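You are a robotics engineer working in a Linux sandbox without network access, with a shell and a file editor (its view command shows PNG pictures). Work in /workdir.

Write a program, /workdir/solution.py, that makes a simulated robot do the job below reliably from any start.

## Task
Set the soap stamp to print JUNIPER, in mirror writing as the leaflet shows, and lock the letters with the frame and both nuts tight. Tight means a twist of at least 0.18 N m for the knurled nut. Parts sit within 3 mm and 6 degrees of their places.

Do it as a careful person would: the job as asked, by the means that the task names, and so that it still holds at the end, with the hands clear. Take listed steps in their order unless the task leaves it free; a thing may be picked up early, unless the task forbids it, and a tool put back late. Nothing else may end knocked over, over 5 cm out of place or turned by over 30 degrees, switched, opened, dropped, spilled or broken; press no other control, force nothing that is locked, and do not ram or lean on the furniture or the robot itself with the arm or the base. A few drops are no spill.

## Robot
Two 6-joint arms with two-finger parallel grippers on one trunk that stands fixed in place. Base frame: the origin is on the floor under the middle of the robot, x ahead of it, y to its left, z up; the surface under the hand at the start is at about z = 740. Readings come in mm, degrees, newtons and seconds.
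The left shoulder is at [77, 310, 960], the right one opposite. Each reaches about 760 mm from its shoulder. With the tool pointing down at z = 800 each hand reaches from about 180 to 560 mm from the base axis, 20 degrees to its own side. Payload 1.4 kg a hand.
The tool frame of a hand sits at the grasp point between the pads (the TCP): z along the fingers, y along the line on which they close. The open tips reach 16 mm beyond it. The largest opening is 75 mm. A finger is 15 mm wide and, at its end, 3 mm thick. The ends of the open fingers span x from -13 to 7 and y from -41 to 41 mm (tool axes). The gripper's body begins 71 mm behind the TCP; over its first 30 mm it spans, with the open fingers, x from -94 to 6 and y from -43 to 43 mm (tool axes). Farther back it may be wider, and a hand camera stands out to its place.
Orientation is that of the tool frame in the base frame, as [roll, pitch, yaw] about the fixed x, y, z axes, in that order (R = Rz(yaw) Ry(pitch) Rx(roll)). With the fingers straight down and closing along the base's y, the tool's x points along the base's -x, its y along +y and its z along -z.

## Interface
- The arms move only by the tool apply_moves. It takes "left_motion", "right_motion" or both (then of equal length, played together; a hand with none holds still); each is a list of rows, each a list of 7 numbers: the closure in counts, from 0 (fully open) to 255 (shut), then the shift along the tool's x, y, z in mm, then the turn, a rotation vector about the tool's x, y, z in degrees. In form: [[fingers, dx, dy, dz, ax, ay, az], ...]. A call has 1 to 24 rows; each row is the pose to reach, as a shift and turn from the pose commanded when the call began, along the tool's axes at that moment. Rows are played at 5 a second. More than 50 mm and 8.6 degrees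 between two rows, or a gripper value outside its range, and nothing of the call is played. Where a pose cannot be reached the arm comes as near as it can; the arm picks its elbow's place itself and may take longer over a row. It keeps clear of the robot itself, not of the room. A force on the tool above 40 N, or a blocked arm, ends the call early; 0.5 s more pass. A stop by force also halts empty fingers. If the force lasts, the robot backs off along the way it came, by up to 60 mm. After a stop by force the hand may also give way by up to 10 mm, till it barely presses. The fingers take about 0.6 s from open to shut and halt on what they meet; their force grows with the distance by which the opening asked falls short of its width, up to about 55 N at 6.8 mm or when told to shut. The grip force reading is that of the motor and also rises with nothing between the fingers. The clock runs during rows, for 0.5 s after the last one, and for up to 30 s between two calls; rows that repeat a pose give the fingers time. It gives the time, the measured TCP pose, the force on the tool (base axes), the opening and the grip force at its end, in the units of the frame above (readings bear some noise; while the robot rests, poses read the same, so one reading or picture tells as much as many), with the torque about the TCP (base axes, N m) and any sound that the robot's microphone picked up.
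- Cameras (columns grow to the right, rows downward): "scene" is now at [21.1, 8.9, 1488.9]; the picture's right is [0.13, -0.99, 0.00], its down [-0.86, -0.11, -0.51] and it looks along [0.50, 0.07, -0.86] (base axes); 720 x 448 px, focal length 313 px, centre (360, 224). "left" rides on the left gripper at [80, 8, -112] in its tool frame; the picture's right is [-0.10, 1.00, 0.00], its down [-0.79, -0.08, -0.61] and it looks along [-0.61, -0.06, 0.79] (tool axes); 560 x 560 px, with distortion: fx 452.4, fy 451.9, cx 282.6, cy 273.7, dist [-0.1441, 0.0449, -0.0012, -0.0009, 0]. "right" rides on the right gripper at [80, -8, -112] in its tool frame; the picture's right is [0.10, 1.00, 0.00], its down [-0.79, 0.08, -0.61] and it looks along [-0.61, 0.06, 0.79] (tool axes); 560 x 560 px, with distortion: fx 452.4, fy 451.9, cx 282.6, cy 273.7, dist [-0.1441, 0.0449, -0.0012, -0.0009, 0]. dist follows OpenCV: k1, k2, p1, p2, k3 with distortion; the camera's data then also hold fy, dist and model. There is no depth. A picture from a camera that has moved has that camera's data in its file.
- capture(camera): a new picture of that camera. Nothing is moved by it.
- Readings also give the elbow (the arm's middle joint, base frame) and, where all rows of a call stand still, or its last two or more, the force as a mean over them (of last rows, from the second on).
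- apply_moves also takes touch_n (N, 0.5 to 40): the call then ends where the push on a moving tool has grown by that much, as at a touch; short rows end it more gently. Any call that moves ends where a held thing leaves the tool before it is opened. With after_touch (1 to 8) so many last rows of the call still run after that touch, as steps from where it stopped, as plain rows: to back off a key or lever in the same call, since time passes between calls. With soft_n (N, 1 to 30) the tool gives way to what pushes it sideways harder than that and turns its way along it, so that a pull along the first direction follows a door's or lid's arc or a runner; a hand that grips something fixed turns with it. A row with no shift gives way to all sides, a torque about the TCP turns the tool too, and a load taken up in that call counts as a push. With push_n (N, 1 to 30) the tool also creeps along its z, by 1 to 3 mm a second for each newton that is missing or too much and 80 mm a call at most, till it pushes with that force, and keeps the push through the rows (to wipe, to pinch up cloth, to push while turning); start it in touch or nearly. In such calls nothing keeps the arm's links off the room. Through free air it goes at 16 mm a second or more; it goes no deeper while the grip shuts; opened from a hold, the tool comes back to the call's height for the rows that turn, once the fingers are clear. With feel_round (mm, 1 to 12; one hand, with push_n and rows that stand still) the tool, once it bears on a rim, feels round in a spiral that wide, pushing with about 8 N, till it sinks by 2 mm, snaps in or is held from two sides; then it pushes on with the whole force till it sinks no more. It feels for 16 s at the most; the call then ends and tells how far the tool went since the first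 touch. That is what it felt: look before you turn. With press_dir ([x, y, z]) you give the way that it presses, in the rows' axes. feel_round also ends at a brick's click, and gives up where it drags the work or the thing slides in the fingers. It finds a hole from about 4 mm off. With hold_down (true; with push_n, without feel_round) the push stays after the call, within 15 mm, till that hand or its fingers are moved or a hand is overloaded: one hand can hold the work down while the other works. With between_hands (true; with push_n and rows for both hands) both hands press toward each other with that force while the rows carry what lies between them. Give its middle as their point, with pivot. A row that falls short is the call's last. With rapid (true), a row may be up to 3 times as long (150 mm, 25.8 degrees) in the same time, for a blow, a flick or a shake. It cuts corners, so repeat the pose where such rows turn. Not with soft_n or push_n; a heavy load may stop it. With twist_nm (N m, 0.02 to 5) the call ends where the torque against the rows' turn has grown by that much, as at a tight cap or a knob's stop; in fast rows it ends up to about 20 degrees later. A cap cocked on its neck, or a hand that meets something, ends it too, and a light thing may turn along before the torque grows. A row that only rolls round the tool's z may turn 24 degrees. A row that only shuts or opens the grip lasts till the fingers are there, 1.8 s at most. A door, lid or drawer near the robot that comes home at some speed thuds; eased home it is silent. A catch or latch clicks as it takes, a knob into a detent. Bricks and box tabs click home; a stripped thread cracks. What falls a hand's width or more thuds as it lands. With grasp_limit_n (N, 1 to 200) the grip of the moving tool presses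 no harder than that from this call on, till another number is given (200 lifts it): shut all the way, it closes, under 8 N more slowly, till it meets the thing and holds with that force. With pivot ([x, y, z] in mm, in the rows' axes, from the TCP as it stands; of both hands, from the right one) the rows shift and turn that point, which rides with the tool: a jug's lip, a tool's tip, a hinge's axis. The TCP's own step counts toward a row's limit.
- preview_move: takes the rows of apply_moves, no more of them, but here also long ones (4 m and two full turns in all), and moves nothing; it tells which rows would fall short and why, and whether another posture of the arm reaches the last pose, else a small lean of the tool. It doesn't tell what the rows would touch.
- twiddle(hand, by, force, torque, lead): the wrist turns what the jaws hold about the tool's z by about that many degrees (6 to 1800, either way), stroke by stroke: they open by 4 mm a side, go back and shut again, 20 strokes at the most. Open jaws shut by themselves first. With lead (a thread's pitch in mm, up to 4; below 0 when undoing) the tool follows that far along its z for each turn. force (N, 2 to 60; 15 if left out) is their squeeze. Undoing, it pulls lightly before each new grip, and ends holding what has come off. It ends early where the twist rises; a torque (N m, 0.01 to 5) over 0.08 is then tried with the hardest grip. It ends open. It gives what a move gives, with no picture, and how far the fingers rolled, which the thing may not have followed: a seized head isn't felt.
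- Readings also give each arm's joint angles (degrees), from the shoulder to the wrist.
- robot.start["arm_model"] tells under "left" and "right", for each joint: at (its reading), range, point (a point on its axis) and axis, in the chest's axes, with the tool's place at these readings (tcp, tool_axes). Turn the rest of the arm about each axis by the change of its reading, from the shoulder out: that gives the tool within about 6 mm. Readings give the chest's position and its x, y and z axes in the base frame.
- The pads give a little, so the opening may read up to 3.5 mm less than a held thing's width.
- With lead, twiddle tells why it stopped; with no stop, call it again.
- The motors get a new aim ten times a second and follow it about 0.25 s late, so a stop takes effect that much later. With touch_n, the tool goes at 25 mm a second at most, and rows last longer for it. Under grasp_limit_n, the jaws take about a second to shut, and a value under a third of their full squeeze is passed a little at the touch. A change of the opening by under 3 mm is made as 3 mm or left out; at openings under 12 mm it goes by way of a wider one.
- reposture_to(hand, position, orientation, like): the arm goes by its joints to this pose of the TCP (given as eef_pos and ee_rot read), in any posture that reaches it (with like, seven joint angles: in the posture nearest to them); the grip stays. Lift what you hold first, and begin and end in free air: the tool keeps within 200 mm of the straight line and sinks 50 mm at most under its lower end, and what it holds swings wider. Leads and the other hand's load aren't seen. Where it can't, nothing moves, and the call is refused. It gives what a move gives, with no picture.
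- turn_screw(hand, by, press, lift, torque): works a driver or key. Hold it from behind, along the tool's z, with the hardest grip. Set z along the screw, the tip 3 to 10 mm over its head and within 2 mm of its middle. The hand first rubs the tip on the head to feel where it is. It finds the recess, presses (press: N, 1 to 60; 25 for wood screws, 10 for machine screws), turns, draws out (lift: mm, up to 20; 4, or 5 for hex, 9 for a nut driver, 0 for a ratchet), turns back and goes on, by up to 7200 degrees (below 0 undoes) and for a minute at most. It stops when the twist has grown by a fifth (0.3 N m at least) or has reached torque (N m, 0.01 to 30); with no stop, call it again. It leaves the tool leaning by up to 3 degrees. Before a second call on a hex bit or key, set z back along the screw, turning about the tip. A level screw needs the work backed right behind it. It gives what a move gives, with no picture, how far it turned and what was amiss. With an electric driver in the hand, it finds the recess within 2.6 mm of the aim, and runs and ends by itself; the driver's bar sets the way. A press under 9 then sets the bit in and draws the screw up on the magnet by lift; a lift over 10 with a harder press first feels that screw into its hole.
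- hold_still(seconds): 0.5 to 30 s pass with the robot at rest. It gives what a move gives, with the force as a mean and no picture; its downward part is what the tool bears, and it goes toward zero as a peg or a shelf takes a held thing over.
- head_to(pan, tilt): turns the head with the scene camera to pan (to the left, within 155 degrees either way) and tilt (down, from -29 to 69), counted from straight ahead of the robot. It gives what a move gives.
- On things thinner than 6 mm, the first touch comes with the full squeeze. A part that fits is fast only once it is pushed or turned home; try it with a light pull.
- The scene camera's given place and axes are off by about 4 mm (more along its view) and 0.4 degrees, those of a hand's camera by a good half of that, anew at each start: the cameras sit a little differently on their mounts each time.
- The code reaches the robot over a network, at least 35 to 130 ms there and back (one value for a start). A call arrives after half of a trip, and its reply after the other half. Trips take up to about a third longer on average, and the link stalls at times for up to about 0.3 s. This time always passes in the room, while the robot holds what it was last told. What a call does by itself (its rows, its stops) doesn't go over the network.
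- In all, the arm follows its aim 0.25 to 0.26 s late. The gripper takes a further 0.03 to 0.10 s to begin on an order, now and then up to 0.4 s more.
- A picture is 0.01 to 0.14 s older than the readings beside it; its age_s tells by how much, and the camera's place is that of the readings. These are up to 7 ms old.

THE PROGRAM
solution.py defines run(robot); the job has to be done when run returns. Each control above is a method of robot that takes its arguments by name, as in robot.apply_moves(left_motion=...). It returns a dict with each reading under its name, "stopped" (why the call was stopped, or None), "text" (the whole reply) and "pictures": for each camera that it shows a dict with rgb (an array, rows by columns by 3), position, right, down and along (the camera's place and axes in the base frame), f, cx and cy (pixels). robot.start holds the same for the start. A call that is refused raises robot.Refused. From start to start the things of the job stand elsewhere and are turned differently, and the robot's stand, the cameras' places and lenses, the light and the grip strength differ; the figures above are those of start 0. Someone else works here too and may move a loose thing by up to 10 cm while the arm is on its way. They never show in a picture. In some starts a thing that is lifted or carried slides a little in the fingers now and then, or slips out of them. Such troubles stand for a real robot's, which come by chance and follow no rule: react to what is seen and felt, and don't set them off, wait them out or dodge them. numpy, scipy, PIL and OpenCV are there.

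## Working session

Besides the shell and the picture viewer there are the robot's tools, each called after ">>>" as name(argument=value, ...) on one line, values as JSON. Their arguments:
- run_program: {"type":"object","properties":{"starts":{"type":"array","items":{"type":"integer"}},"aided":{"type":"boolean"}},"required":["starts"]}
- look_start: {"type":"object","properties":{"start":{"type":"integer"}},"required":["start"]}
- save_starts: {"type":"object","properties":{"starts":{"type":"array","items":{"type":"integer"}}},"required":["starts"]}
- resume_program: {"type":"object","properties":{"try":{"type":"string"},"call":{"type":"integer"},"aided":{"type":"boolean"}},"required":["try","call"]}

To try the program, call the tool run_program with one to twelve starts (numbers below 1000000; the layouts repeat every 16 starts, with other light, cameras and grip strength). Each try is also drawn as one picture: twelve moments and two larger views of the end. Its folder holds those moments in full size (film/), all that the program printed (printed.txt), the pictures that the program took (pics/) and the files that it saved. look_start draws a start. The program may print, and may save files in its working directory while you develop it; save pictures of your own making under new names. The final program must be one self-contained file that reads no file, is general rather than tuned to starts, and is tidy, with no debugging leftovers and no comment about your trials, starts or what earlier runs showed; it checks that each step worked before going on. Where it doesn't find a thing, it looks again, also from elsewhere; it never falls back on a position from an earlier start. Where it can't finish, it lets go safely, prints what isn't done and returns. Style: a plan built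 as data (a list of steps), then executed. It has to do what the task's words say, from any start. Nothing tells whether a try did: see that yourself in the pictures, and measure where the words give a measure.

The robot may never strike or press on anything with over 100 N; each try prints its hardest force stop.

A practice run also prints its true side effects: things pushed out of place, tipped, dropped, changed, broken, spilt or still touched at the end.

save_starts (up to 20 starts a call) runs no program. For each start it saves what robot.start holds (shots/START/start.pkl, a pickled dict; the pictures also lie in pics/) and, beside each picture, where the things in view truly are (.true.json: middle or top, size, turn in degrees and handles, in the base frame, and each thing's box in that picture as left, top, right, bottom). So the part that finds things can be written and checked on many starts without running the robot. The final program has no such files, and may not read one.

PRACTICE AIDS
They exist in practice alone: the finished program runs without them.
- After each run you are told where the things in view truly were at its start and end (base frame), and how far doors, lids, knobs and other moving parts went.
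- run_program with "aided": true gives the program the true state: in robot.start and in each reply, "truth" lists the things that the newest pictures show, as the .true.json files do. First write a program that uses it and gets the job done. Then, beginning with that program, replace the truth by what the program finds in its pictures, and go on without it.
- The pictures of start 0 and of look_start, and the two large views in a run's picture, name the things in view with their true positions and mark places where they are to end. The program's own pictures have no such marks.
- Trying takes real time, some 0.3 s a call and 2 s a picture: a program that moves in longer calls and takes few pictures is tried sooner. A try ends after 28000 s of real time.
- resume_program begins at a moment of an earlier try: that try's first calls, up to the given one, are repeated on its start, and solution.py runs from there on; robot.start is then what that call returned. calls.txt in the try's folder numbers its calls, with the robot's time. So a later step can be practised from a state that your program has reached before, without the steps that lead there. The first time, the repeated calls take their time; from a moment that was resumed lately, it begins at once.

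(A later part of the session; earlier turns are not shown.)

```bash
cd /workdir && ls -la . src dev && cat build.sh dev/ed.py dev/both.sh && wc -l src/* && cat src/10_geometry.py src/20_shapes.py
```

```text
.:
total 92
drwxr-xr-x  9 agent agent  4096 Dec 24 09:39 .
drwxr-xr-x 22 root  root   4096 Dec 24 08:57 ..
-rwxr-xr-x  1 agent agent   287 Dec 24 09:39 build.sh
drwxr-xr-x  2 agent agent  4096 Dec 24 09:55 dev
drwxr-xr-x  2 agent agent  4096 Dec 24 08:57 pics
drwxr-xr-x 33 agent agent  4096 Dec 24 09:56 runs
drwxr-xr-x 24 agent agent  4096 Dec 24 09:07 shots
-rw-r--r--  1 agent agent 50712 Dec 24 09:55 solution.py
drwxr-xr-x  2 agent agent  4096 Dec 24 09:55 src
drwxr-xr-x  3 agent agent  4096 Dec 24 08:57 start0
drwxr-xr-x  2 agent agent  4096 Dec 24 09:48 tmp

dev:
total 136
drwxr-xr-x 2 agent agent  4096 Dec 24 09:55 .
drwxr-xr-x 9 agent agent  4096 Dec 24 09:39 ..
-rw-r--r-- 1 agent agent  1772 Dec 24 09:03 base0.py
-rw-r--r-- 1 agent agent  3597 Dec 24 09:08 base1.py
-rwxr-xr-x 1 agent agent   182 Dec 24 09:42 both.sh
-rw-r--r-- 1 agent agent  3873 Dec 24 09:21 calib.py
-rw-r--r-- 1 agent agent  5643 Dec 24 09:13 collect1.py
-rw-r--r-- 1 agent agent   888 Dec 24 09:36 data.py
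-rw-r--r-- 1 agent agent   669 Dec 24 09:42 ed.py
-rw-r--r-- 1 agent agent  2884 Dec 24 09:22 err.py
-rw-r--r-- 1 agent agent  2316 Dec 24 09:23 err2.py
-rw-r--r-- 1 agent agent  1480 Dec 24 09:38 glyph0.py
-rw-r--r-- 1 agent agent   692 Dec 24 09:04 mont.py
-rw-r--r-- 1 agent agent   926 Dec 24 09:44 r_det.py
-rw-r--r-- 1 agent agent 45983 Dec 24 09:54 sol.py
-rw-r--r-- 1 agent agent  1708 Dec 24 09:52 t_close.py
-rw-r--r-- 1 agent agent  2362 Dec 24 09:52 t_det.py
-rw-r--r-- 1 agent agent  2814 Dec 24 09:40 t_fing.py
-rw-r--r-- 1 agent agent  2624 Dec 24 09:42 t_vis.py
-rw-r--r-- 1 agent agent  8045 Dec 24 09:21 vis0.py
-rw-r--r-- 1 agent agent  1552 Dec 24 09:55 x_prec.py

src:
total 68
drwxr-xr-x 2 agent agent  4096 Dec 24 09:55 .
drwxr-xr-x 9 agent agent  4096 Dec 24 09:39 ..
-rw-r--r-- 1 agent agent  4980 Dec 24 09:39 10_geometry.py
-rw-r--r-- 1 agent agent 11166 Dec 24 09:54 20_shapes.py
-rw-r--r-- 1 agent agent 14660 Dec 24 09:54 30_vision.py
-rw-r--r-- 1 agent agent  6296 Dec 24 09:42 40_calibration.py
-rw-r--r-- 1 agent agent  8873 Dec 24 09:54 50_world.py
-rw-r--r-- 1 agent agent  3173 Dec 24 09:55 60_motion.py
#!/bin/bash
# build.sh [out] [extra files]
cd /workdir; out=${1:-solution.py}; shift
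python3 - "$out" "$@" <<'P'
import sys,glob
parts=[open(f).read().strip('\n') for f in sorted(glob.glob('/workdir/src/[0-9]*.py'))+sys.argv[2:]]
open(sys.argv[1],'w').write('\n\n\n'.join(parts)+'\n')
P
import glob
def rep(a,b,n=1):
    hits=[(f,open(f).read().count(a)) for f in glob.glob('/workdir/src/*.py')]; hits=[h for h in hits if h[1]]
    if sum(h[1] for h in hits)!=n: print('!!! MISMATCH',hits,a[:70]); return
    for f,_ in hits: s=open(f).read(); open(f,'w').write(s.replace(a,b))
def between(a,z,b):
    """replace from the start of a up to (not including) z"""
    hits=[f for f in glob.glob('/workdir/src/*.py') if a in open(f).read()]
    if len(hits)!=1 or open(hits[0]).read().count(a)!=1: print('!!! MISMATCH',hits,a[:70]); return
    s=open(hits[0]).read(); i=s.index(a); j=s.index(z,i+len(a)) if z else len(s); open(hits[0],'w').write(s[:i]+b+s[j:])
#!/bin/bash
cd /workdir; ./build.sh dev/sol.py; cd dev; f=$1; shift
python3 $f 0 "$@" > ../tmp/a.txt 2>&1 & python3 $f 1 "$@" >../tmp/b.txt 2>&1; wait; cat ../tmp/a.txt ../tmp/b.txt
  132 src/10_geometry.py
  222 src/20_shapes.py
  254 src/30_vision.py
  127 src/40_calibration.py
  174 src/50_world.py
   68 src/60_motion.py
  977 total
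"""Sets the soap stamp to JUNIPER and locks it with the frame and both nuts.

Lengths are in mm and angles in degrees. A pose is a 4 x 4 matrix, in the base frame unless its name says otherwise.
"""
import itertools
import math
from dataclasses import dataclass, field

import cv2
import numpy as np
from numpy.lib.stride_tricks import sliding_window_view
from numpy.linalg import inv, norm
from scipy import sparse
from scipy.optimize import linear_sum_assignment
from scipy.spatial.transform import Rotation

WORD = 'JUNIPER'
TABLE_Z = 740.0


# ---------------------------------------------------------------------------------------------------- geometry

def pose(rotation=np.eye(3), place=(0, 0, 0)):
    rotation, place = np.asarray(rotation, float), np.asarray(place, float)
    T = np.zeros(np.broadcast_shapes(rotation.shape[:-2], place.shape[:-1]) + (4, 4))
    T[..., :3, :3], T[..., :3, 3], T[..., 3, 3] = rotation, place, 1
    return T


def shift(x=0.0, y=0.0, z=0.0):
    return pose(place=np.stack(np.broadcast_arrays(x, y, z), -1))


def turn(axis, degrees):
    i, j = {'x': (1, 2), 'y': (2, 0), 'z': (0, 1)}[axis]
    angle = np.radians(degrees)
    T = np.zeros(np.shape(angle) + (4, 4)) + np.eye(4)
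    T[..., i, i] = T[..., j, j] = np.cos(angle)
    T[..., j, i] = np.sin(angle)
    T[..., i, j] = -T[..., j, i]
    return T


def twist(x):
    """The pose with shift x[:3] and rotation vector x[3:]."""
    return pose(cv2.Rodrigues(np.radians(np.asarray(x[3:], float)))[0], x[:3])


def untwist(T):
    return np.r_[T[:3, 3], Rotation.from_matrix(T[:3, :3]).as_rotvec(degrees=True)]


def origin(T):
    return T[..., :3, 3]


def act(T, points):
    """One point or rows of points, carried by one pose or by each of a stack of poses."""
    points = np.asarray(points, float)
    if points.ndim == 1:
        return T[..., :3, :3] @ points + origin(T)
    return points @ np.swapaxes(T[..., :3, :3], -1, -2) + origin(T)[..., None, :]


def about(point, T):
    return shift(*point) @ T @ shift(*-np.asarray(point, float))


def unit(v):
    return v / (norm(v, axis=-1, keepdims=True) + 1e-12)


def tilt_of(T):
    return np.degrees(np.arccos(np.clip(T[..., 2, 2], -1, 1)))


def swing(a, b):
    """The least rotation that takes direction a to direction b."""
    return pose(Rotation.align_vectors([b], [a])[0].as_matrix())


def pairs(first, second):
    """Every product of a pose of the first stack with one of the second."""
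    return (np.reshape(first, (-1, 1, 4, 4)) @ np.reshape(second, (1, -1, 4, 4))).reshape(-1, 4, 4)


def grid(*axes):
    return np.stack(np.meshgrid(*axes, indexing='ij'), -1).reshape(-1, len(axes)).astype(float)


# -------------------------------------------------------------------------------------------------- kinematics

SIDES = {'left': 1, 'right': -1}
JOINT_LOW = np.array([-148., -88, 17, -88, 2, -118])
JOINT_HIGH = np.array([173., 118, 150, 88, 178, 118])
UPPER_ARM, FOREARM, ELBOW_BEND = 264.0, math.hypot(245, 60), math.degrees(math.atan2(60, 245))
SHOULDER_OFFSET, WRIST_LINK, WRIST_TO_TOOL = 20.0, 74.0, np.array([44, 0, 166.3])
DOWN = turn('y', 180)
CAMERA_MOUNT = {'left': twist([79.5, 8, -112.1, -28.44, -31.35, 91.78]),
                'right': twist([79.5, -8, -112.3, -30.55, -27.69, 81.11])}


def shoulder(side):
    return np.array([60., 300 * SIDES[side], 960])


def tool_pose(side, q, stretch=(0, 0)):
    s = SIDES[side]
    upper, fore, wrist = np.radians([q[1], q[1] + q[2] - ELBOW_BEND, q[1] + q[2] + q[3]])
    lengths, angles = np.array([UPPER_ARM + stretch[0], FOREARM + stretch[1], WRIST_LINK]), [upper, fore, wrist]
    return (shift(*shoulder(side)) @ turn('z', -s * q[0])
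            @ shift(SHOULDER_OFFSET + lengths @ np.sin(angles), 0, lengths @ np.cos(angles))
            @ turn('y', q[1] + q[2] + q[3] - 180) @ turn('x', s * (q[4] - 90)) @ turn('z', s * q[5])
            @ DOWN @ shift(*WRIST_TO_TOOL))


def joint_angles(side, T):
    """The six joint angles for one tool pose or a stack of them; NaN where it is too far."""
    s = SIDES[side]
    wrist = act(T, -WRIST_TO_TOOL) - shoulder(side)
    heading = np.arctan2(wrist[..., 1], wrist[..., 0])
    M = turn('z', -np.degrees(heading)) @ T @ DOWN
    pitch = np.arctan2(M[..., 0, 2], M[..., 2, 2])
    out = np.hypot(wrist[..., 0], wrist[..., 1]) - SHOULDER_OFFSET + WRIST_LINK * np.sin(pitch)
    up = wrist[..., 2] + WRIST_LINK * np.cos(pitch)
    cosine = (out ** 2 + up ** 2 - UPPER_ARM ** 2 - FOREARM ** 2) / (2 * UPPER_ARM * FOREARM)
    elbow = np.arccos(np.where(abs(cosine) <= 1, cosine, np.nan))
    lift = np.arctan2(out, up) - np.arctan2(FOREARM * np.sin(elbow), UPPER_ARM + FOREARM * np.cos(elbow))
    elbow = elbow + math.radians(ELBOW_BEND)
    return np.degrees(np.stack([-s * heading, lift, elbow, pitch + np.pi - lift - elbow,
                                np.pi / 2 - s * np.arcsin(np.clip(M[..., 1, 2], -1, 1)),
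                                s * np.arctan2(M[..., 1, 0], M[..., 1, 1])], -1))
# ------------------------------------------------------------------------------------------------------ shapes

class Shape:
    """A rigid part made of boxes and upright posts, with the edges and colours that a camera sees of it."""

    def __init__(self, spacing, middle):
        self.spacing, self.middle = spacing, np.array([0., 0, middle])
        self.boxes, self.posts = [], []
        self.edges = np.zeros((0, 6))
        self.paints = {}

    def line(self, a, b):
        a, b = np.array(a, float), np.array(b, float)
        count = max(1, round(norm(b - a) / self.spacing))
        points = a + np.outer((np.arange(count) + .75) / (count + .5), b - a)
        self.edges = np.vstack([self.edges, np.c_[points, np.tile((b - a) / count, (count, 1))]])

    def loop(self, corners):
        for a, b in zip(corners, corners[1:] + corners[:1]):
            self.line(a, b)

    def rectangle(self, x, y0, y1, z):
        self.loop([(-x, y0, z), (x, y0, z), (x, y1, z), (-x, y1, z)])

    def cage(self, x, y, z0, z1):
        for z in (z0, z1):
            self.rectangle(x, -y, y, z)
        for a, b in grid([-x, x], [-y, y]):
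            self.line((a, b, z0), (a, b, z1))

    def ring(self, x, z, radius):
        count = max(10, round(2 * np.pi * radius / self.spacing))
        spokes = turn('z', np.arange(count) * 360 / count)
        along = spokes[:, :3, 1] * 2 * np.pi * radius / count
        self.edges = np.vstack([self.edges, np.c_[act(spokes, (radius, 0, z)) + (x, 0, 0), along]])

    def box(self, x0, x1, y0, y1, z0, z1):
        self.boxes.append((np.array([x0, y0, z0], np.float32), np.array([x1, y1, z1], np.float32)))
        return self

    def walls(self, x, y, inner_x, inner_y, z0, z1):
        self.box(-x, -inner_x, -y, y, z0, z1).box(inner_x, x, -y, y, z0, z1)
        self.box(-x, x, -y, -inner_y, z0, z1).box(-x, x, inner_y, y, z0, z1)

    def paint(self, colour, points, area):
        """Spots of a colour on one face; area is that face's outward normal times its size."""
        spots = np.c_[points, np.tile(np.divide(area, len(points)), (len(points), 1))]
        self.paints[colour] = np.vstack([self.paints.get(colour, np.zeros((0, 6))), spots])

    def corners(self):
        spokes = turn('z', np.arange(0, 360, 22.5))[:, :3, 0]
        return np.vstack([grid(*zip(low, high)) for low, high in self.boxes]
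                         + [spokes * r + (x, 0, z) for x, z0, z1, r in self.posts for z in (z0, z1)])

    def distance(self, points):
        """Signed distance from the surface."""
        over = [abs(points - (low + high) / 2) - (high - low) / 2 for low, high in self.boxes]
        over += [np.stack([np.hypot(points[..., 0] - x, points[..., 1]) - r,
                           abs(points[..., 2] - (z0 + z1) / 2) - (z1 - z0) / 2], -1) for x, z0, z1, r in self.posts]
        return np.min([norm(np.maximum(o, 0), axis=-1) + np.minimum(o.max(-1), 0) for o in over], 0)

    def hides(self, points, eyes):
        """Whether the part stands between each eye and each point."""
        points = np.moveaxis(points.astype(np.float32), -1, 0)
        rays = [e[:, None] - p + 1e-4 for e, p in zip(eyes.astype(np.float32).T, points)]
        skin = .12

        def slab(axis, low, high):
            a, b = (low + skin - points[axis]) / rays[axis], (high - skin - points[axis]) / rays[axis]
            return np.minimum(a, b), np.maximum(a, b)

        def tube(x, radius):
            square = rays[0] ** 2 + rays[1] ** 2
            mid = -((points[0] - x) * rays[0] + points[1] * rays[1]) / square
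            half = mid ** 2 - ((points[0] - x) ** 2 + points[1] ** 2 - (radius - skin) ** 2) / square
            return mid - np.sqrt(np.maximum(half, 0)), mid + np.sqrt(np.maximum(half, 0))

        def crossed(spans):
            enter, leave = 0, 1
            for a, b in spans:
                enter, leave = np.maximum(enter, a), np.minimum(leave, b)
            return enter < leave

        hidden = np.zeros(rays[0].shape, bool)
        for low, high in self.boxes:
            hidden |= crossed(slab(k, low[k], high[k]) for k in range(3))
        for x, z0, z1, radius in self.posts:
            hidden |= crossed([slab(2, z0, z1), tube(x, radius)])
        return hidden

    def outline(self, eyes):
        """Edge pieces (middle, extent) seen from each eye, with the index of that eye."""
        pieces = [np.broadcast_to(self.edges, (len(eyes),) + self.edges.shape)]
        for x, z0, z1, radius in self.posts:
            count = max(3, round((z1 - z0) / self.spacing))
            toward = np.arctan2(eyes[:, 1], eyes[:, 0] - x)
            aside = np.arccos(np.minimum(1, radius / np.hypot(eyes[:, 0] - x, eyes[:, 1])))
            for sign, part in grid([-1, 1], (np.arange(count) + .75) / (count + .5)):
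                piece = np.tile([x, 0, z0 + part * (z1 - z0), 0, 0, (z1 - z0) / count], (len(eyes), 1))
                piece[:, :2] += radius * np.c_[np.cos(toward + sign * aside), np.sin(toward + sign * aside)]
                pieces.append(piece[:, None])
        pieces = np.concatenate(pieces, 1)
        which, index = np.nonzero(~self.hides(pieces[..., :3], eyes))
        return pieces[which, index], which


BOARD_HALF, BOARD_TOP, RAIL_TOP = np.array([190., 60]), 8.0, 15.0
HOLDER_TOP, POCKET_FLOOR, POCKET_HALF = 19.0, 14.0, np.array([43.6, 12.6])
STUD_X, STUD_TOP, LETTER_PITCH = 68.0, 41.0, 12.3
FRAME_THICKNESS, NUT_RADIUS, NUT_HEIGHT = 8.0, 12.7, 20.0


def board_shape():
    shape, (x, y) = Shape(6, BOARD_TOP), BOARD_HALF
    shape.box(-x, x, -y, y, 0, BOARD_TOP).cage(x, y, 0, BOARD_TOP)
    shape.paint('wood', grid(np.linspace(2 - x, x - 2, 20), np.linspace(2 - y, y - 2, 6), [BOARD_TOP]), (0, 0, 4000))
    shape.paint('bare', np.r_[grid(np.linspace(-x, x, 24), [-y - 5, y + 5], [4]),
                              grid([-x - 5, x + 5], np.linspace(-y, y, 8), [4])], (0, 0, 4000))
    return shape


def holder_shape():
    shape = Shape(4, HOLDER_TOP)
    shape.box(-85, 85, -28, 28, 0, POCKET_FLOOR).walls(85, 28, *POCKET_HALF, 0, HOLDER_TOP)
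    shape.cage(85, 28.1, 0, HOLDER_TOP)
    shape.edges = shape.edges[(abs(shape.edges[:, :3] - (0, -28, HOLDER_TOP)) > (40, 1, 1)).any(1)]
    shape.rectangle(40, -28.4, -22, HOLDER_TOP + .4)
    shape.line((-40, -28.4, 11), (40, -28.4, 11))
    shape.cage(*POCKET_HALF, POCKET_FLOOR, HOLDER_TOP)
    shape.posts += [(x, HOLDER_TOP, STUD_TOP, 2.6) for x in (-STUD_X, STUD_X)]
    shape.paint('red', grid(np.linspace(-38, 38, 20), [-25], [HOLDER_TOP + .4]), (0, 0, 2000))
    return shape


def frame_shape():
    shape = Shape(4, FRAME_THICKNESS / 2)
    shape.walls(82, 18, 44.2, 10.3, 0, FRAME_THICKNESS)
    shape.cage(82, 18, 0, FRAME_THICKNESS)
    shape.cage(44.2, 10.3, 0, FRAME_THICKNESS)
    for x in (-STUD_X, STUD_X):
        shape.ring(x, FRAME_THICKNESS, 3.7)
    shape.paint('blue', grid(np.linspace(-79, 79, 20), [-14, 14], [FRAME_THICKNESS]), (0, 0, 3000))
    return shape


def letter_shape():
    shape = Shape(3, 12.5)
    shape.box(-6, 6, -12, 12, 0, 5.7).box(-6, 6, -9, 9, 0, 21.7).box(-4, 4, -6.8, 6.8, 21, 25)
    profile = [(-12, 0), (12, 0), (12, 5.7), (9, 5.7), (9, 21.7), (-9, 21.7), (-9, 5.7), (-12, 5.7)]
    for y, z in profile:
        shape.line((-5.9, y, z), (5.9, y, z))
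    for s in (-1, 1):
        shape.loop([(s * 5.9, y, z) for y, z in profile])
        shape.paint('brass', grid([s * 6], [-6, 0, 6], [8.5, 14, 19]), (s * 288, 0, 0))
        shape.paint('brass', grid([s * 6], [-9, -3, 3, 9], [3]), (s * 140, 0, 0))
        shape.paint('brass', grid([-4, 4], [s * 9], [8.5, 14, 19]), (0, s * 192, 0))
        shape.paint('brass', grid([-3, 3], [s * 12], [3]), (0, s * 70, 0))
        shape.paint('brass', grid([-3, 3], [s * 10.5], [5.7]), (0, 0, 36))
    shape.paint('brass', grid([-3, 3], [-9, -3, 3, 9], [0]), (0, 0, -288))
    shape.paint('brass', grid([-4.5, 4.5], [-7.5, -2.5, 2.5, 7.5], [21.7]), (0, 0, 216))
    shape.paint('plain', grid([-3, 0, 3], [-8, -4, 0, 4, 8], [0]), (0, 0, -400))
    shape.paint('ink', grid([-3.2, 0, 3.2], [-6, -3, 0, 3, 6], [25]), (0, 0, 400))
    for s in (-1, 1):
        shape.paint('plain', grid([s * 6], [-6, -2, 2, 6], [4, 8, 12, 16]), (s * 400, 0, 0))
        shape.paint('ink', grid([s * 4], [-5, -2.5, 0, 2.5, 5], [23.7]), (s * 150, 0, 0))
        shape.paint('ink', grid([-3, 0, 3], [s * 6.8], [23.7]), (0, s * 100, 0))
    return shape


def nut_shape():
    shape = Shape(2.2, 12)
    shape.posts += [(0, 8.3, NUT_HEIGHT, NUT_RADIUS), (0, 0, 8.3, 6.4)]
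    for z, radius in [(NUT_HEIGHT, NUT_RADIUS), (8.3, NUT_RADIUS), (8.3, 6.4), (0, 6.4), (0, 3.25), (NUT_HEIGHT, 3.25)]:
        shape.ring(0, z, radius)
    spokes = turn('z', np.arange(0, 360, 30))[:, :3, 0]
    for z, rim, s in [(NUT_HEIGHT, NUT_HEIGHT, 1), (0, 8.3, -1)]:
        shape.paint('ink', spokes[::2] * 1.8 + (0, 0, z), (0, 0, s * 150))
        shape.paint('grey', spokes * 9.5 + (0, 0, rim), (0, 0, s * 450))
    for spoke in spokes:
        shape.paint('grey', spoke * NUT_RADIUS + grid([0], [0], [11, 17]), spoke * 15)
    for spoke in turn('z', np.arange(0, 360, 10))[:, :3, 0]:
        shape.paint('ribs', spoke * NUT_RADIUS + grid([0], [0], [12.5, 16]), spoke * 36)
    return shape


BOARD, HOLDER, FRAME, LETTER, NUT = board_shape(), holder_shape(), frame_shape(), letter_shape(), nut_shape()

STROKES = {
    'J': [[(.75, 1), (.75, -.75), (.3, -1.05), (-.5, -1.05), (-.95, -.72), (-.95, -.35)]],
    'U': [[(-1, 1), (-1, -.72), (-.45, -1.05), (.45, -1.05), (1, -.72), (1, 1)]],
    'N': [[(-1, -1), (-1, 1), (1, -1), (1, 1)]],
    'I': [[(0, -1), (0, 1)], [(-.6, 1), (.6, 1)], [(-.6, -1), (.6, -1)]],
    'P': [[(-1, -1), (-1, 1), (.4, 1), (1, .7), (1, .15), (.4, -.12), (-1, -.12)]],
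    'E': [[(1, 1), (-1, 1), (-1, -1), (1, -1)], [(-1, 0), (.55, 0)]],
    'R': [[(-1, -1), (-1, 1), (.4, 1), (1, .72), (1, .3), (.4, 0), (-1, 0)], [(0, 0), (1.1, -1)]],
    'A': [[(-1.1, -1), (0, 1), (1.1, -1)], [(-.65, -.3), (.65, -.3)]],
    'L': [[(-1, 1), (-1, -1), (1, -1)]],
}
ALPHABET = list(STROKES)


def ink_points(char):
    """Points that fill a block's raised mirror letter and the readable label on its front."""
    def traced(strokes, size):
        nib = turn('z', np.arange(0, 360, 60))[:, :2, 0] * .5
        lines = [np.linspace(a, b, int(norm(b - a) / .4) + 2) for stroke in strokes
                 for a, b in itertools.pairwise(np.multiply(stroke, size))]
        return np.unique((np.vstack(lines)[:, None] + nib).reshape(-1, 2) // .3, axis=0) * .3 + .15

    top = traced(STROKES[char], (-3.4, 6.1))
    label = traced(STROKES[char][:1 if char == 'I' else None], (2.7, 3.8))
    return np.vstack([np.insert(top, 2, z, axis=1) for z in np.linspace(22, 25, 5)]
                     + [np.insert(label + (0, 14.8), 1, -9, axis=1)])


INK = [ink_points(char) for char in ALPHABET]
BLANK_LETTER = Shape(3, 12.5)
BLANK_LETTER.boxes = LETTER.boxes[:2]

# Sections through a finger along the tool's z: (z, least x, greatest x, thickness).
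FINGER = [(16, -5.5, 6, 3), (-11, -29, 6, 7.7), (-42, -56, 6, 24), (-58, -94, 6, 28)]
FINGER_OUTLINE = [(-24, .45, -4.6), (-5.4, .2, 15.7), (6, .2, 15.7), (6, 3, 15.7), (6, 7.7, -11), (6, 10.8, -18.7)]
```

```bash
cd /workdir && cat src/30_vision.py src/40_calibration.py
```

```text
# ------------------------------------------------------------------------------------------------------ vision

def ramp(x, low, high):
    return np.clip((x - low) / (high - low), 0, 1)


def blur(image, sigma):
    return cv2.GaussianBlur(image, (0, 0), sigma)


def sample(image, pixels):
    flat = pixels.reshape(-1, pixels.shape[-2] if pixels.ndim > 2 else 1, 2).astype(np.float32)
    values = cv2.remap(image, flat, None, cv2.INTER_LINEAR) if flat.size else np.zeros(0)
    return values.reshape(pixels.shape[:-1] + image.shape[2:])


class View:
    """An undistorted picture with its edge and colour maps. `free` is zero where the robot or the border is."""

    def __init__(self, picture):
        height, width = picture['rgb'].shape[:2]
        pad = 20
        self.focal, self.centre = picture['f'], np.array([picture['cx'], picture['cy']]) + pad
        lens = np.array([[self.focal, 0, picture['cx']], [0, picture.get('fy', self.focal), picture['cy']], [0, 0, 1]])
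        ideal = np.array([[self.focal, 0, self.centre[0]], [0, self.focal, self.centre[1]], [0, 0, 1]])
        u, v = cv2.initUndistortRectifyMap(lens, np.array(picture.get('dist', np.zeros(5))), None, ideal,
                                           (width + 2 * pad, height + 2 * pad), cv2.CV_32FC1)
        self.rgb = cv2.remap(picture['rgb'], u, v, cv2.INTER_CUBIC, borderMode=cv2.BORDER_REPLICATE)
        self.free = ((u > 2) & (u < width - 3) & (v > 2) & (v < height - 3)).astype(np.uint8)
        axes = Rotation.from_matrix(np.transpose([picture['right'], picture['down'], picture['along']]))
        self.pose = pose(axes.as_matrix(), picture['position'])

        rgb = blur(self.rgb.astype(np.float32), .7)
        some = rgb[:440:3, ::3].reshape(-1, 3)
        pale = np.vstack([some[(some.min(1) > .6 * some.max(1)) & (some.max(1) < 250)], (128, 128, 128)])
        white = np.median(pale[pale[:, 1] >= np.median(pale[:, 1])], 0)
        r, g, b = cv2.split(rgb * (white[1] / white).astype(np.float32))
        warm = ramp((r - b) / (r + 20), .2, .35)
        hue = ((g - b) / np.maximum(r - b, 1))[warm == 1]
        wood_hue = min(.58, np.percentile(np.r_[hue[hue > .35], .53], 30) + .02)
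        yellow = g - wood_hue * r - (1 - wood_hue) * b
        brass, red = ramp(yellow / (abs(r - b) + 40), .025, .075), ramp(np.minimum(-yellow, r - b) / (r + 20), .04, .08)
        around = cv2.morphologyEx(r, cv2.MORPH_CLOSE, np.ones((15, 15), np.uint8))
        self.colours = {'brass': brass * ramp((r - b) / (r + 20), .1, .22), 'red': red, 'wood': warm, 'bare': 1 - warm,
                        'blue': ramp((b - np.maximum(r, g)) / (b + 20), .07, .15),
                        'grey': 1 - ramp(abs(r - b) / (np.maximum(r, b) + 20), .15, .3),
                        'ink': ramp((around - r) / (around + 10), .15, .5)}
        self.colours['plain'] = 1 - self.colours['ink']
        light = (r + 2 * g + b) / 4
        channels, level = cv2.merge([light, 2.2 * yellow, .4 * (r - b)]), blur(light, 5)[..., None] + 40
        self.gx = cv2.Sobel(channels, -1, 1, 0, scale=1 / 8) / level
        self.gy = cv2.Sobel(channels, -1, 0, 1, scale=1 / 8) / level
        xx, yy, xy = (np.einsum('ijk,ijk->ij', p, q) for p, q in [(self.gx,) * 2, (self.gy,) * 2, (self.gx, self.gy)])
        self.grain = [(xx - yy) / (xx + yy + .04 ** 2), 2 * xy / (xx + yy + .04 ** 2)]

    def pixels(self, points):
        """Pixels of points given in the camera's frame."""
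        return points[..., :2] / np.maximum(points[..., 2:], 20) * self.focal + self.centre

    def project(self, points):
        return self.pixels(act(inv(self.pose), points))

    def on_level(self, pixel, z):
        ray = self.pose[:3, :3] @ np.r_[(pixel - self.centre) / self.focal, 1]
        return origin(self.pose) + ray * (z - self.pose[2, 3]) / min(ray[2], -1e-3)

    def shows(self, points):
        return sample(self.free, self.project(points)) > 0

    def covered(self, free, points, grow=2):
        """The mask `free` without the hull of the points."""
        hull = cv2.convexHull(self.project(points).clip(-2000, 3000).round().astype(np.int32))
        free = cv2.fillConvexPoly(free.copy(), hull, 0)
        return cv2.polylines(free, [hull], True, 0, 2 * grow)

    def pieces(self, points, extents):
        """Pixel, unit normal and apparent length in mm of edge pieces given in the camera's frame."""
        pixels = self.pixels(points)
        along = (self.pixels(points + .01 * extents) - pixels) * 100
        return pixels, unit(along)[:, ::-1] * (-1, 1), norm(along, axis=1) * points[:, 2] / self.focal

    def edge_offsets(self, free, pixels, normals, width):
        """For each model point: how far along its normal the picture's edge lies, and how sure that is."""
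        steps = np.arange(-round(max(3, 2.5 * width)), round(max(3, 2.5 * width)) + 1.)
        lines = pixels[:, None] + steps[:, None] * normals[:, None]
        slope = 0
        for aside in (-2, 0, 2):
            at = lines + aside * normals[:, None, ::-1] * (1, -1)
            slope = slope + sample(self.gx, at) * normals[:, None, :1] + sample(self.gy, at) * normals[:, None, 1:]
        strength = norm(slope, axis=2) / 3 * sample(free, lines)
        a, b, c = strength[:, :-2], strength[:, 1:-1], strength[:, 2:]
        peak = (b > a) & (b >= c) & (a > 0) & (c > 0)
        offsets = steps[1:-1] + .5 * (a - c) / np.minimum(a - 2 * b + c, -1e-9) * peak
        weights = peak * b * b / (b * b + .025 ** 2) * np.exp(-offsets ** 2 / 2 / width ** 2)
        if width < 2:
            weights = weights * (weights == weights.max(1, keepdims=True))
        total = weights.sum(1)
        return (weights * offsets).sum(1) / (total + 1e-9), np.minimum(total, 1)


def grain_votes(view, which, pixels, normals, weights):
    """Votes that count for a pose where the picture's lines run across these normals."""
    return [(view.grain[0], which, pixels, weights * (normals[:, 0] ** 2 - normals[:, 1] ** 2), 0),
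            (view.grain[1], which, pixels, weights * 2 * normals[:, 0] * normals[:, 1], 0)]


def paint_votes(view, shape, seen):
    """For each paint its votes: a map, pose indices, pixels, weights, and the map's value that counts for nothing."""
    votes = {}
    for paint, spots in shape.paints.items():
        facing = unit(origin(inv(seen)) - shape.middle) @ spots[:, 3:].T / 4
        which, index = np.nonzero(facing > .05)
        points, weights = act(seen, spots[:, :3])[which, index], facing[which, index]
        if paint == 'ribs':
            votes[paint] = grain_votes(view, which, *view.pieces(points, seen[which, :3, 2])[:2], weights)
        else:
            neutral = {'ink': .25, 'grey': .7, 'plain': .85, 'brass': .4}.get(paint, .5)
            votes[paint] = [(view.colours[paint], which, view.pixels(points), weights, neutral)]
    return votes


def search(view, free, shape, seen, reach, keep=1, anchor=None):
    """Slides each camera-frame pose of a stack across the picture by up to `reach` mm; gives the best few."""
    middle = act(seen[0], shape.middle if anchor is None else anchor)
    scale = view.focal / max(middle[2], 100)
    cell = max(1, round(scale * .7))
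    steps = math.ceil(reach * scale / cell)
    pieces, which = shape.outline(origin(inv(seen)))
    turned = np.einsum('nij,nkj->kni', seen[which, :3, :3], pieces.reshape(-1, 2, 3))
    pixels, normals, lengths = view.pieces(turned[0] + origin(seen)[which], turned[1])
    layers = sum(paint_votes(view, shape, seen).values(), grain_votes(view, which, pixels, normals, lengths))
    layers.append((np.zeros_like(view.grain[0]), which, pixels, lengths, .2))
    size = np.array(free.shape[::-1])
    low = np.clip(pixels.min(0) - (steps + 8) * cell, 0, size - cell).astype(int)
    count = np.maximum(1, (np.minimum(pixels.max(0) + (steps + 8) * cell, size).astype(int) - low) // cell)
    part = np.s_[low[1]:low[1] + count[1] * cell, low[0]:low[0] + count[0] * cell]
    span = 2 * steps + 1
    scores = np.zeros((len(seen), span * span), np.float32)
    for image, rows, pixels, weights, neutral in layers:
        small = cv2.resize((image[part] - neutral) * free[part], tuple(count), interpolation=cv2.INTER_AREA)
        windows = sliding_window_view(np.pad(blur(small, .7), 2 * steps), (span, span))
        cells = np.floor((pixels + .5 - low) / cell).astype(int) + steps
        inside = ((cells >= 0) & (cells < count + 2 * steps)).all(1)
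        used, columns = np.unique(cells[inside] @ (1, windows.shape[1]), return_inverse=True)
        votes = sparse.coo_matrix((weights[inside], (rows[inside], columns)), (len(seen), len(used)), np.float32)
        scores += votes @ windows[np.divmod(used, windows.shape[1])].reshape(len(used), span * span)
    moves = grid(range(-steps, steps + 1), range(-steps, steps + 1))[:, ::-1] * cell
    scores -= (norm(moves, axis=1) / (steps * cell)) ** 2
    return [shift(*moves[scores[index].argmax()] / scale) @ seen[index] for index in np.argsort(-scores.max(1))[:keep]]


def fit(view, free, shape, place, mean, spread, widths, hint=None):
    """Refines the numbers x, known as mean and covariance, so that the shape at place(x) lies on the picture's edges.

    place(x) is a camera-frame pose; `hint` is such a pose to start from.
    """
    x = mean.copy()
    first = place(x)
    back = inv(first)
    chain = np.zeros((6, len(x)))
    for k, step in enumerate(np.eye(len(x)) * 1e-3):
        change = (back @ place(x + step) - np.eye(4)) * 1e3
        chain[:, k] = np.r_[origin(change), np.degrees([change[2, 1], change[0, 2], change[1, 0]])]
    gain = spread
    for turn_number, width in enumerate(([0, 0] if hint is not None else []) + list(widths)):
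        seen = place(x)
        if turn_number % 3 == 0:
            pieces = shape.outline(origin(inv(seen))[None])[0]
        points = act(seen, pieces[:, :3])
        pixels, normals, lengths = view.pieces(points, pieces[:, 3:] @ seen[:3, :3].T)
        if width:
            offsets, weights = view.edge_offsets(free, pixels, normals, width)
        else:
            wanted = view.pixels(act(hint, pieces[:, :3]))
            offsets, weights = ((wanted - pixels) * normals).sum(1), sample(free, wanted) * .3
        weights = weights * (points[:, 2] > 40) * np.minimum(1, lengths / 2) / max(1, width) ** 2 * .5
        depth = np.maximum(points[:, 2:], 40)
        slope = np.c_[normals, -(normals * points[:, :2] / depth).sum(1)] * view.focal / depth @ seen[:3, :3]
        J = np.c_[slope, np.radians(np.cross(pieces[:, :3], slope))] @ chain
        information = J.T @ (J * weights[:, None])
        gain = np.linalg.solve(np.eye(len(x)) + spread @ information, spread)
        x = mean + gain @ (J.T @ (weights * offsets) + information @ (x - mean))
    return x, (gain + gain.T) / 2


@dataclass
class Match:
    """How well a shape at a pose agrees with a picture."""
    pose: np.ndarray
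    score: float
    edges: float
    shown: float
    colours: dict


def judge(view, free, shape, T):
    seen = inv(view.pose) @ T
    pieces = shape.outline(origin(inv(seen))[None])[0]
    pixels, normals, lengths = view.pieces(act(seen, pieces[:, :3]), pieces[:, 3:] @ seen[:3, :3].T)
    apart, scale = pixels[:, None] - pixels, view.focal / max(100, seen[2, 3])
    across = (apart * normals).sum(2)
    overlap = np.exp(-(across / 1.6) ** 2 - ((apart ** 2).sum(2) - across ** 2) / (shape.spacing * scale) ** 2)
    lengths = abs(lengths)
    lengths /= np.maximum(1, (overlap * (normals @ normals.T) ** 4) @ lengths / (math.sqrt(math.pi) * shape.spacing))
    shown = sample(free, pixels) * lengths
    cosine, sine = (sample(image, pixels) for image in view.grain)
    aligned = (cosine * (normals[:, 0] ** 2 - normals[:, 1] ** 2) + sine * 2 * normals[:, 0] * normals[:, 1])
    support = view.edge_offsets(free, pixels, normals, 1.2)[1] * ramp(aligned / (np.hypot(cosine, sine) + 1e-6), 0, .8)
    score, colours = shown @ (support - .15), {}
    for paint, layers in paint_votes(view, shape, seen[None]).items():
        for image, _, at, weights, neutral in layers:
            weights, values = weights * sample(free, at), sample(image, at)
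            score += weights @ (values - neutral)
            colours[paint] = weights @ values / (weights.sum() + 1e-6)
    return Match(T, score, shown @ support / (shown.sum() + 1e-6), shown.sum() / (lengths.sum() + 1e-6), colours)


def refine(view, free, shape, T, spreads, axes=np.eye(4)):
    """Fits one part near T; `spreads` tell how far it may shift along and turn about the given axes."""
    pivot = pose(axes[:3, :3], act(T, shape.middle))
    to_camera, rest = inv(view.pose) @ pivot, inv(pivot) @ T
    x, _ = fit(view, free, shape, lambda x: to_camera @ twist(x) @ rest, np.zeros(6), np.diag(np.square(spreads)),
               [2.5, 2, 1.8, 1.5, 1.2, 1, 1])
    return judge(view, free, shape, pivot @ twist(x) @ rest)


def read_letter(view, free, T):
    """Evidence for each letter of the alphabet: for the block as posed (column 0) and turned round (column 1)."""
    seen = inv(view.pose) @ T
    corners = view.pixels(act(seen, grid([-5, 5], [-9, 9], [8, 25])))
    low, high = np.floor(corners.min(0)).astype(int) - 4, np.ceil(corners.max(0)).astype(int) + 5
    evidence = np.zeros((len(ALPHABET), 2))
    if (low < 0).any() or (high >= free.shape[::-1]).any():
        return evidence
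    part, size = np.s_[low[1]:high[1], low[0]:high[0]], (high - low)[::-1]
    hull = cv2.convexHull((corners - low).round().astype(np.int32))
    region = cv2.fillConvexPoly(np.zeros(size, np.uint8), hull, 1) * free[part] > 0
    if region.sum() < 100:
        return evidence
    at = np.argwhere(region)[:, ::-1] + low + grid(*[np.linspace(-1.5, 1.5, 5)] * 2)[:, None]
    found = sample(view.colours['ink'], at)
    found -= found.mean(1, keepdims=True)
    scale = view.focal / seen[2, 3]
    for column, facing in enumerate([seen, seen @ turn('z', 180)]):
        eye = origin(inv(facing))[None]
        for row, points in enumerate(INK):
            dots = (view.pixels(act(facing, points[~BLANK_LETTER.hides(points[None], eye)[0]])) - low + .5) * 2
            drawn = np.zeros(size * 2, np.float32)
            drawn[tuple(dots.astype(int).T[::-1])] = 1
            drawn = cv2.morphologyEx(drawn, cv2.MORPH_CLOSE, np.ones((3, 3), np.uint8))
            drawn = blur(cv2.resize(drawn, None, fx=.5, fy=.5, interpolation=cv2.INTER_AREA), .8)[region]
            agreement = found @ unit(drawn - drawn.mean()) / np.sqrt((found ** 2).sum(1) + 3 * scale ** 2)
            evidence[row, column] = -np.log(1 - max(0, agreement.max()) ** 2)
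    return evidence * min(1, (found[12] ** 2).sum() / 60)
# ------------------------------------------------------------------------------------------------- calibration

def fingertips(width):
    """The outline of both fingers as the hand camera sees it, in the tool's frame."""
    shape = Shape(1.5, 10)
    for s in (-1, 1):
        for a, b in itertools.pairwise(FINGER_OUTLINE):
            shape.line(*[(x, s * (width / 2 + y), z) for x, y, z in (a, b)])
    return shape


class Calibration:
    """A Kalman filter over the errors of both arms and all cameras, and the places of the board and the holder."""

    JOINTS, BASE, LEAN, SAG, STRETCH, MOUNT, PLAY = (slice(*ends) for ends in
                                                     itertools.pairwise([0, 6, 9, 11, 12, 14, 20, 26]))
    ARM_SPREAD = np.array([1.4, 1.4, 1.4, 1.7, 1.4, 2.2, 5, 5, 4, .4, .4, .1, 1, 1,
                           1.5, 1.5, 3, .2, .2, .2, .14, .06, .24, .06, .07, .05])
    PARTS = {'left': np.arange(26), 'right': np.arange(26, 52), 'scene': np.arange(52, 58),
             BOARD: np.arange(58, 61), HOLDER: np.arange(61, 64)}

    def __init__(self):
        self.mean = np.zeros(64)
        self.spread = np.diag(np.square(np.r_[self.ARM_SPREAD, self.ARM_SPREAD, 3, 3, 6, .3, .3, .3, np.ones(6)]))
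        for side in SIDES:
            self.mean[self.PARTS[side][self.LEAN][1]] = -.7

    def arm_pose(self, side, q, errors=None):
        """Where the tool truly is at these joint readings."""
        e = self.mean[self.PARTS[side]] if errors is None else errors
        q = q + e[self.JOINTS] + e[self.PLAY]
        q[3] += (.9 + e[self.SAG][0]) * math.sin(math.radians(q[1] + q[2] + q[3]))
        base = about(shoulder(side), twist(np.r_[e[self.BASE], e[self.LEAN], 0]))
        return base @ tool_pose(side, q, e[self.STRETCH])

    def rough_angles(self, side, T):
        e = self.mean[self.PARTS[side]]
        base = about(shoulder(side), twist(np.r_[e[self.BASE], e[self.LEAN], 0]))
        return joint_angles(side, inv(base) @ T) - e[self.JOINTS]

    def angles(self, side, T):
        """The joint readings at which the tool truly is at T."""
        q = self.rough_angles(side, T)
        for _ in range(3):
            q = q + joint_angles(side, T) - joint_angles(side, self.arm_pose(side, q))
        return q

    def mount(self, side, errors):
        return CAMERA_MOUNT[side] @ twist(errors[self.MOUNT])

    def camera_pose(self, camera, stated, errors=None):
        e = self.mean[self.PARTS[camera]] if errors is None else errors
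        if camera == 'scene':
            return stated @ twist(e)
        return self.arm_pose(camera, stated, e) @ self.mount(camera, e)

    def landmark(self, shape, values=None):
        x, y, yaw = self.mean[self.PARTS[shape]] if values is None else values
        return shift(x, y, TABLE_Z) @ turn('z', yaw)

    def set_landmark(self, shape, T):
        self.mean[self.PARTS[shape]] = T[0, 3], T[1, 3], math.degrees(math.atan2(T[1, 0], T[0, 0]))
        self.loosen(shape, 10, 5)

    def loosen(self, shape, mm, degrees):
        index = self.PARTS[shape]
        self.spread[index, index] += np.square([mm, mm, degrees])

    def travelled(self, side, angles):
        """The play in a joint is known only near the angle at which it was last seen."""
        index, kept = self.PARTS[side][self.PLAY], np.ones(len(self.mean))
        kept[index] = np.exp(-abs(angles) / 15 - .1)
        self.mean *= kept
        self.spread *= np.outer(kept, kept)
        self.spread[index, index] += (1 - kept[index] ** 2) * self.ARM_SPREAD[self.PLAY] ** 2

    def accept(self, index, mean, spread):
        before = self.spread[np.ix_(index, index)]
        gain = self.spread[:, index] @ inv(before)
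        self.mean = self.mean + gain @ (mean - self.mean[index])
        self.spread = self.spread - gain @ (before - spread) @ gain.T

    def see_fingers(self, view, side, width):
        index, shape = self.PARTS[side], fingertips(width)

        def place(x):
            return inv(self.mount(side, x))

        seen = place(self.mean[index])
        depths = np.outer(np.arange(-8, 9, 1), unit(act(seen, shape.middle)))
        hint = search(view, view.free, shape, pose(place=depths) @ seen, 8)[0]
        x, spread = fit(view, view.free, shape, place, self.mean[index], self.spread[np.ix_(index, index)],
                        [2, 1.5, 1, 1], hint)
        match = judge(view, view.free, shape, view.pose @ place(x))
        if match.edges > .55:
            self.accept(index, x, spread)
        return match

    def see_landmark(self, view, free, camera, stated, shape):
        """Corrects the estimate by the board's or the holder's edges, if they are where they can be."""
        index = np.r_[self.PARTS[camera], self.PARTS[shape]]
        mean, spread = self.mean[index], self.spread[np.ix_(index, index)]

        def place(x):
            return inv(self.camera_pose(camera, stated, x[:-3])) @ self.landmark(shape, x[-3:])

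        seen = place(mean)
        match = judge(view, free, shape, view.pose @ seen)
        if match.shown < .1:
            return match
        wide = 2 * spread + np.diag(np.r_[np.zeros(len(mean) - 3), 1, 1, .1])
        draws = np.random.default_rng(0).multivariate_normal(mean, wide, 60, check_valid='ignore')
        guesses = np.array([seen] + [place(x) for x in draws])
        anchor = shape.edges[sample(free, view.pixels(act(seen, shape.edges[:, :3]))) > 0, :3].mean(0)
        ray, strays = unit(act(seen, anchor)), act(guesses, anchor) - act(seen, anchor)
        strays -= np.outer(strays @ ray, ray)
        reach = min(45, 2 + norm(strays, axis=1).max())
        results = []
        for hint in search(view, free, shape, pose(place=-strays) @ guesses, reach, 1 + int(reach / 8), anchor):
            x, _ = fit(view, free, shape, place, mean, wide, [4, 4, 3, 3, 2, 2, 1.5], hint)
            x, known = fit(view, free, shape, place, mean, spread, [2, 1.5, 1.2, 1], place(x))
            results.append((judge(view, free, shape, view.pose @ place(x)), x, known))
        match, x, known = max(results, key=lambda result: result[0].score)
        if match.edges > (.6 if shape is BOARD else .45) and match.score > 40:
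            self.accept(index, x, known)
            view.pose = self.camera_pose(camera, stated)
        return match
```

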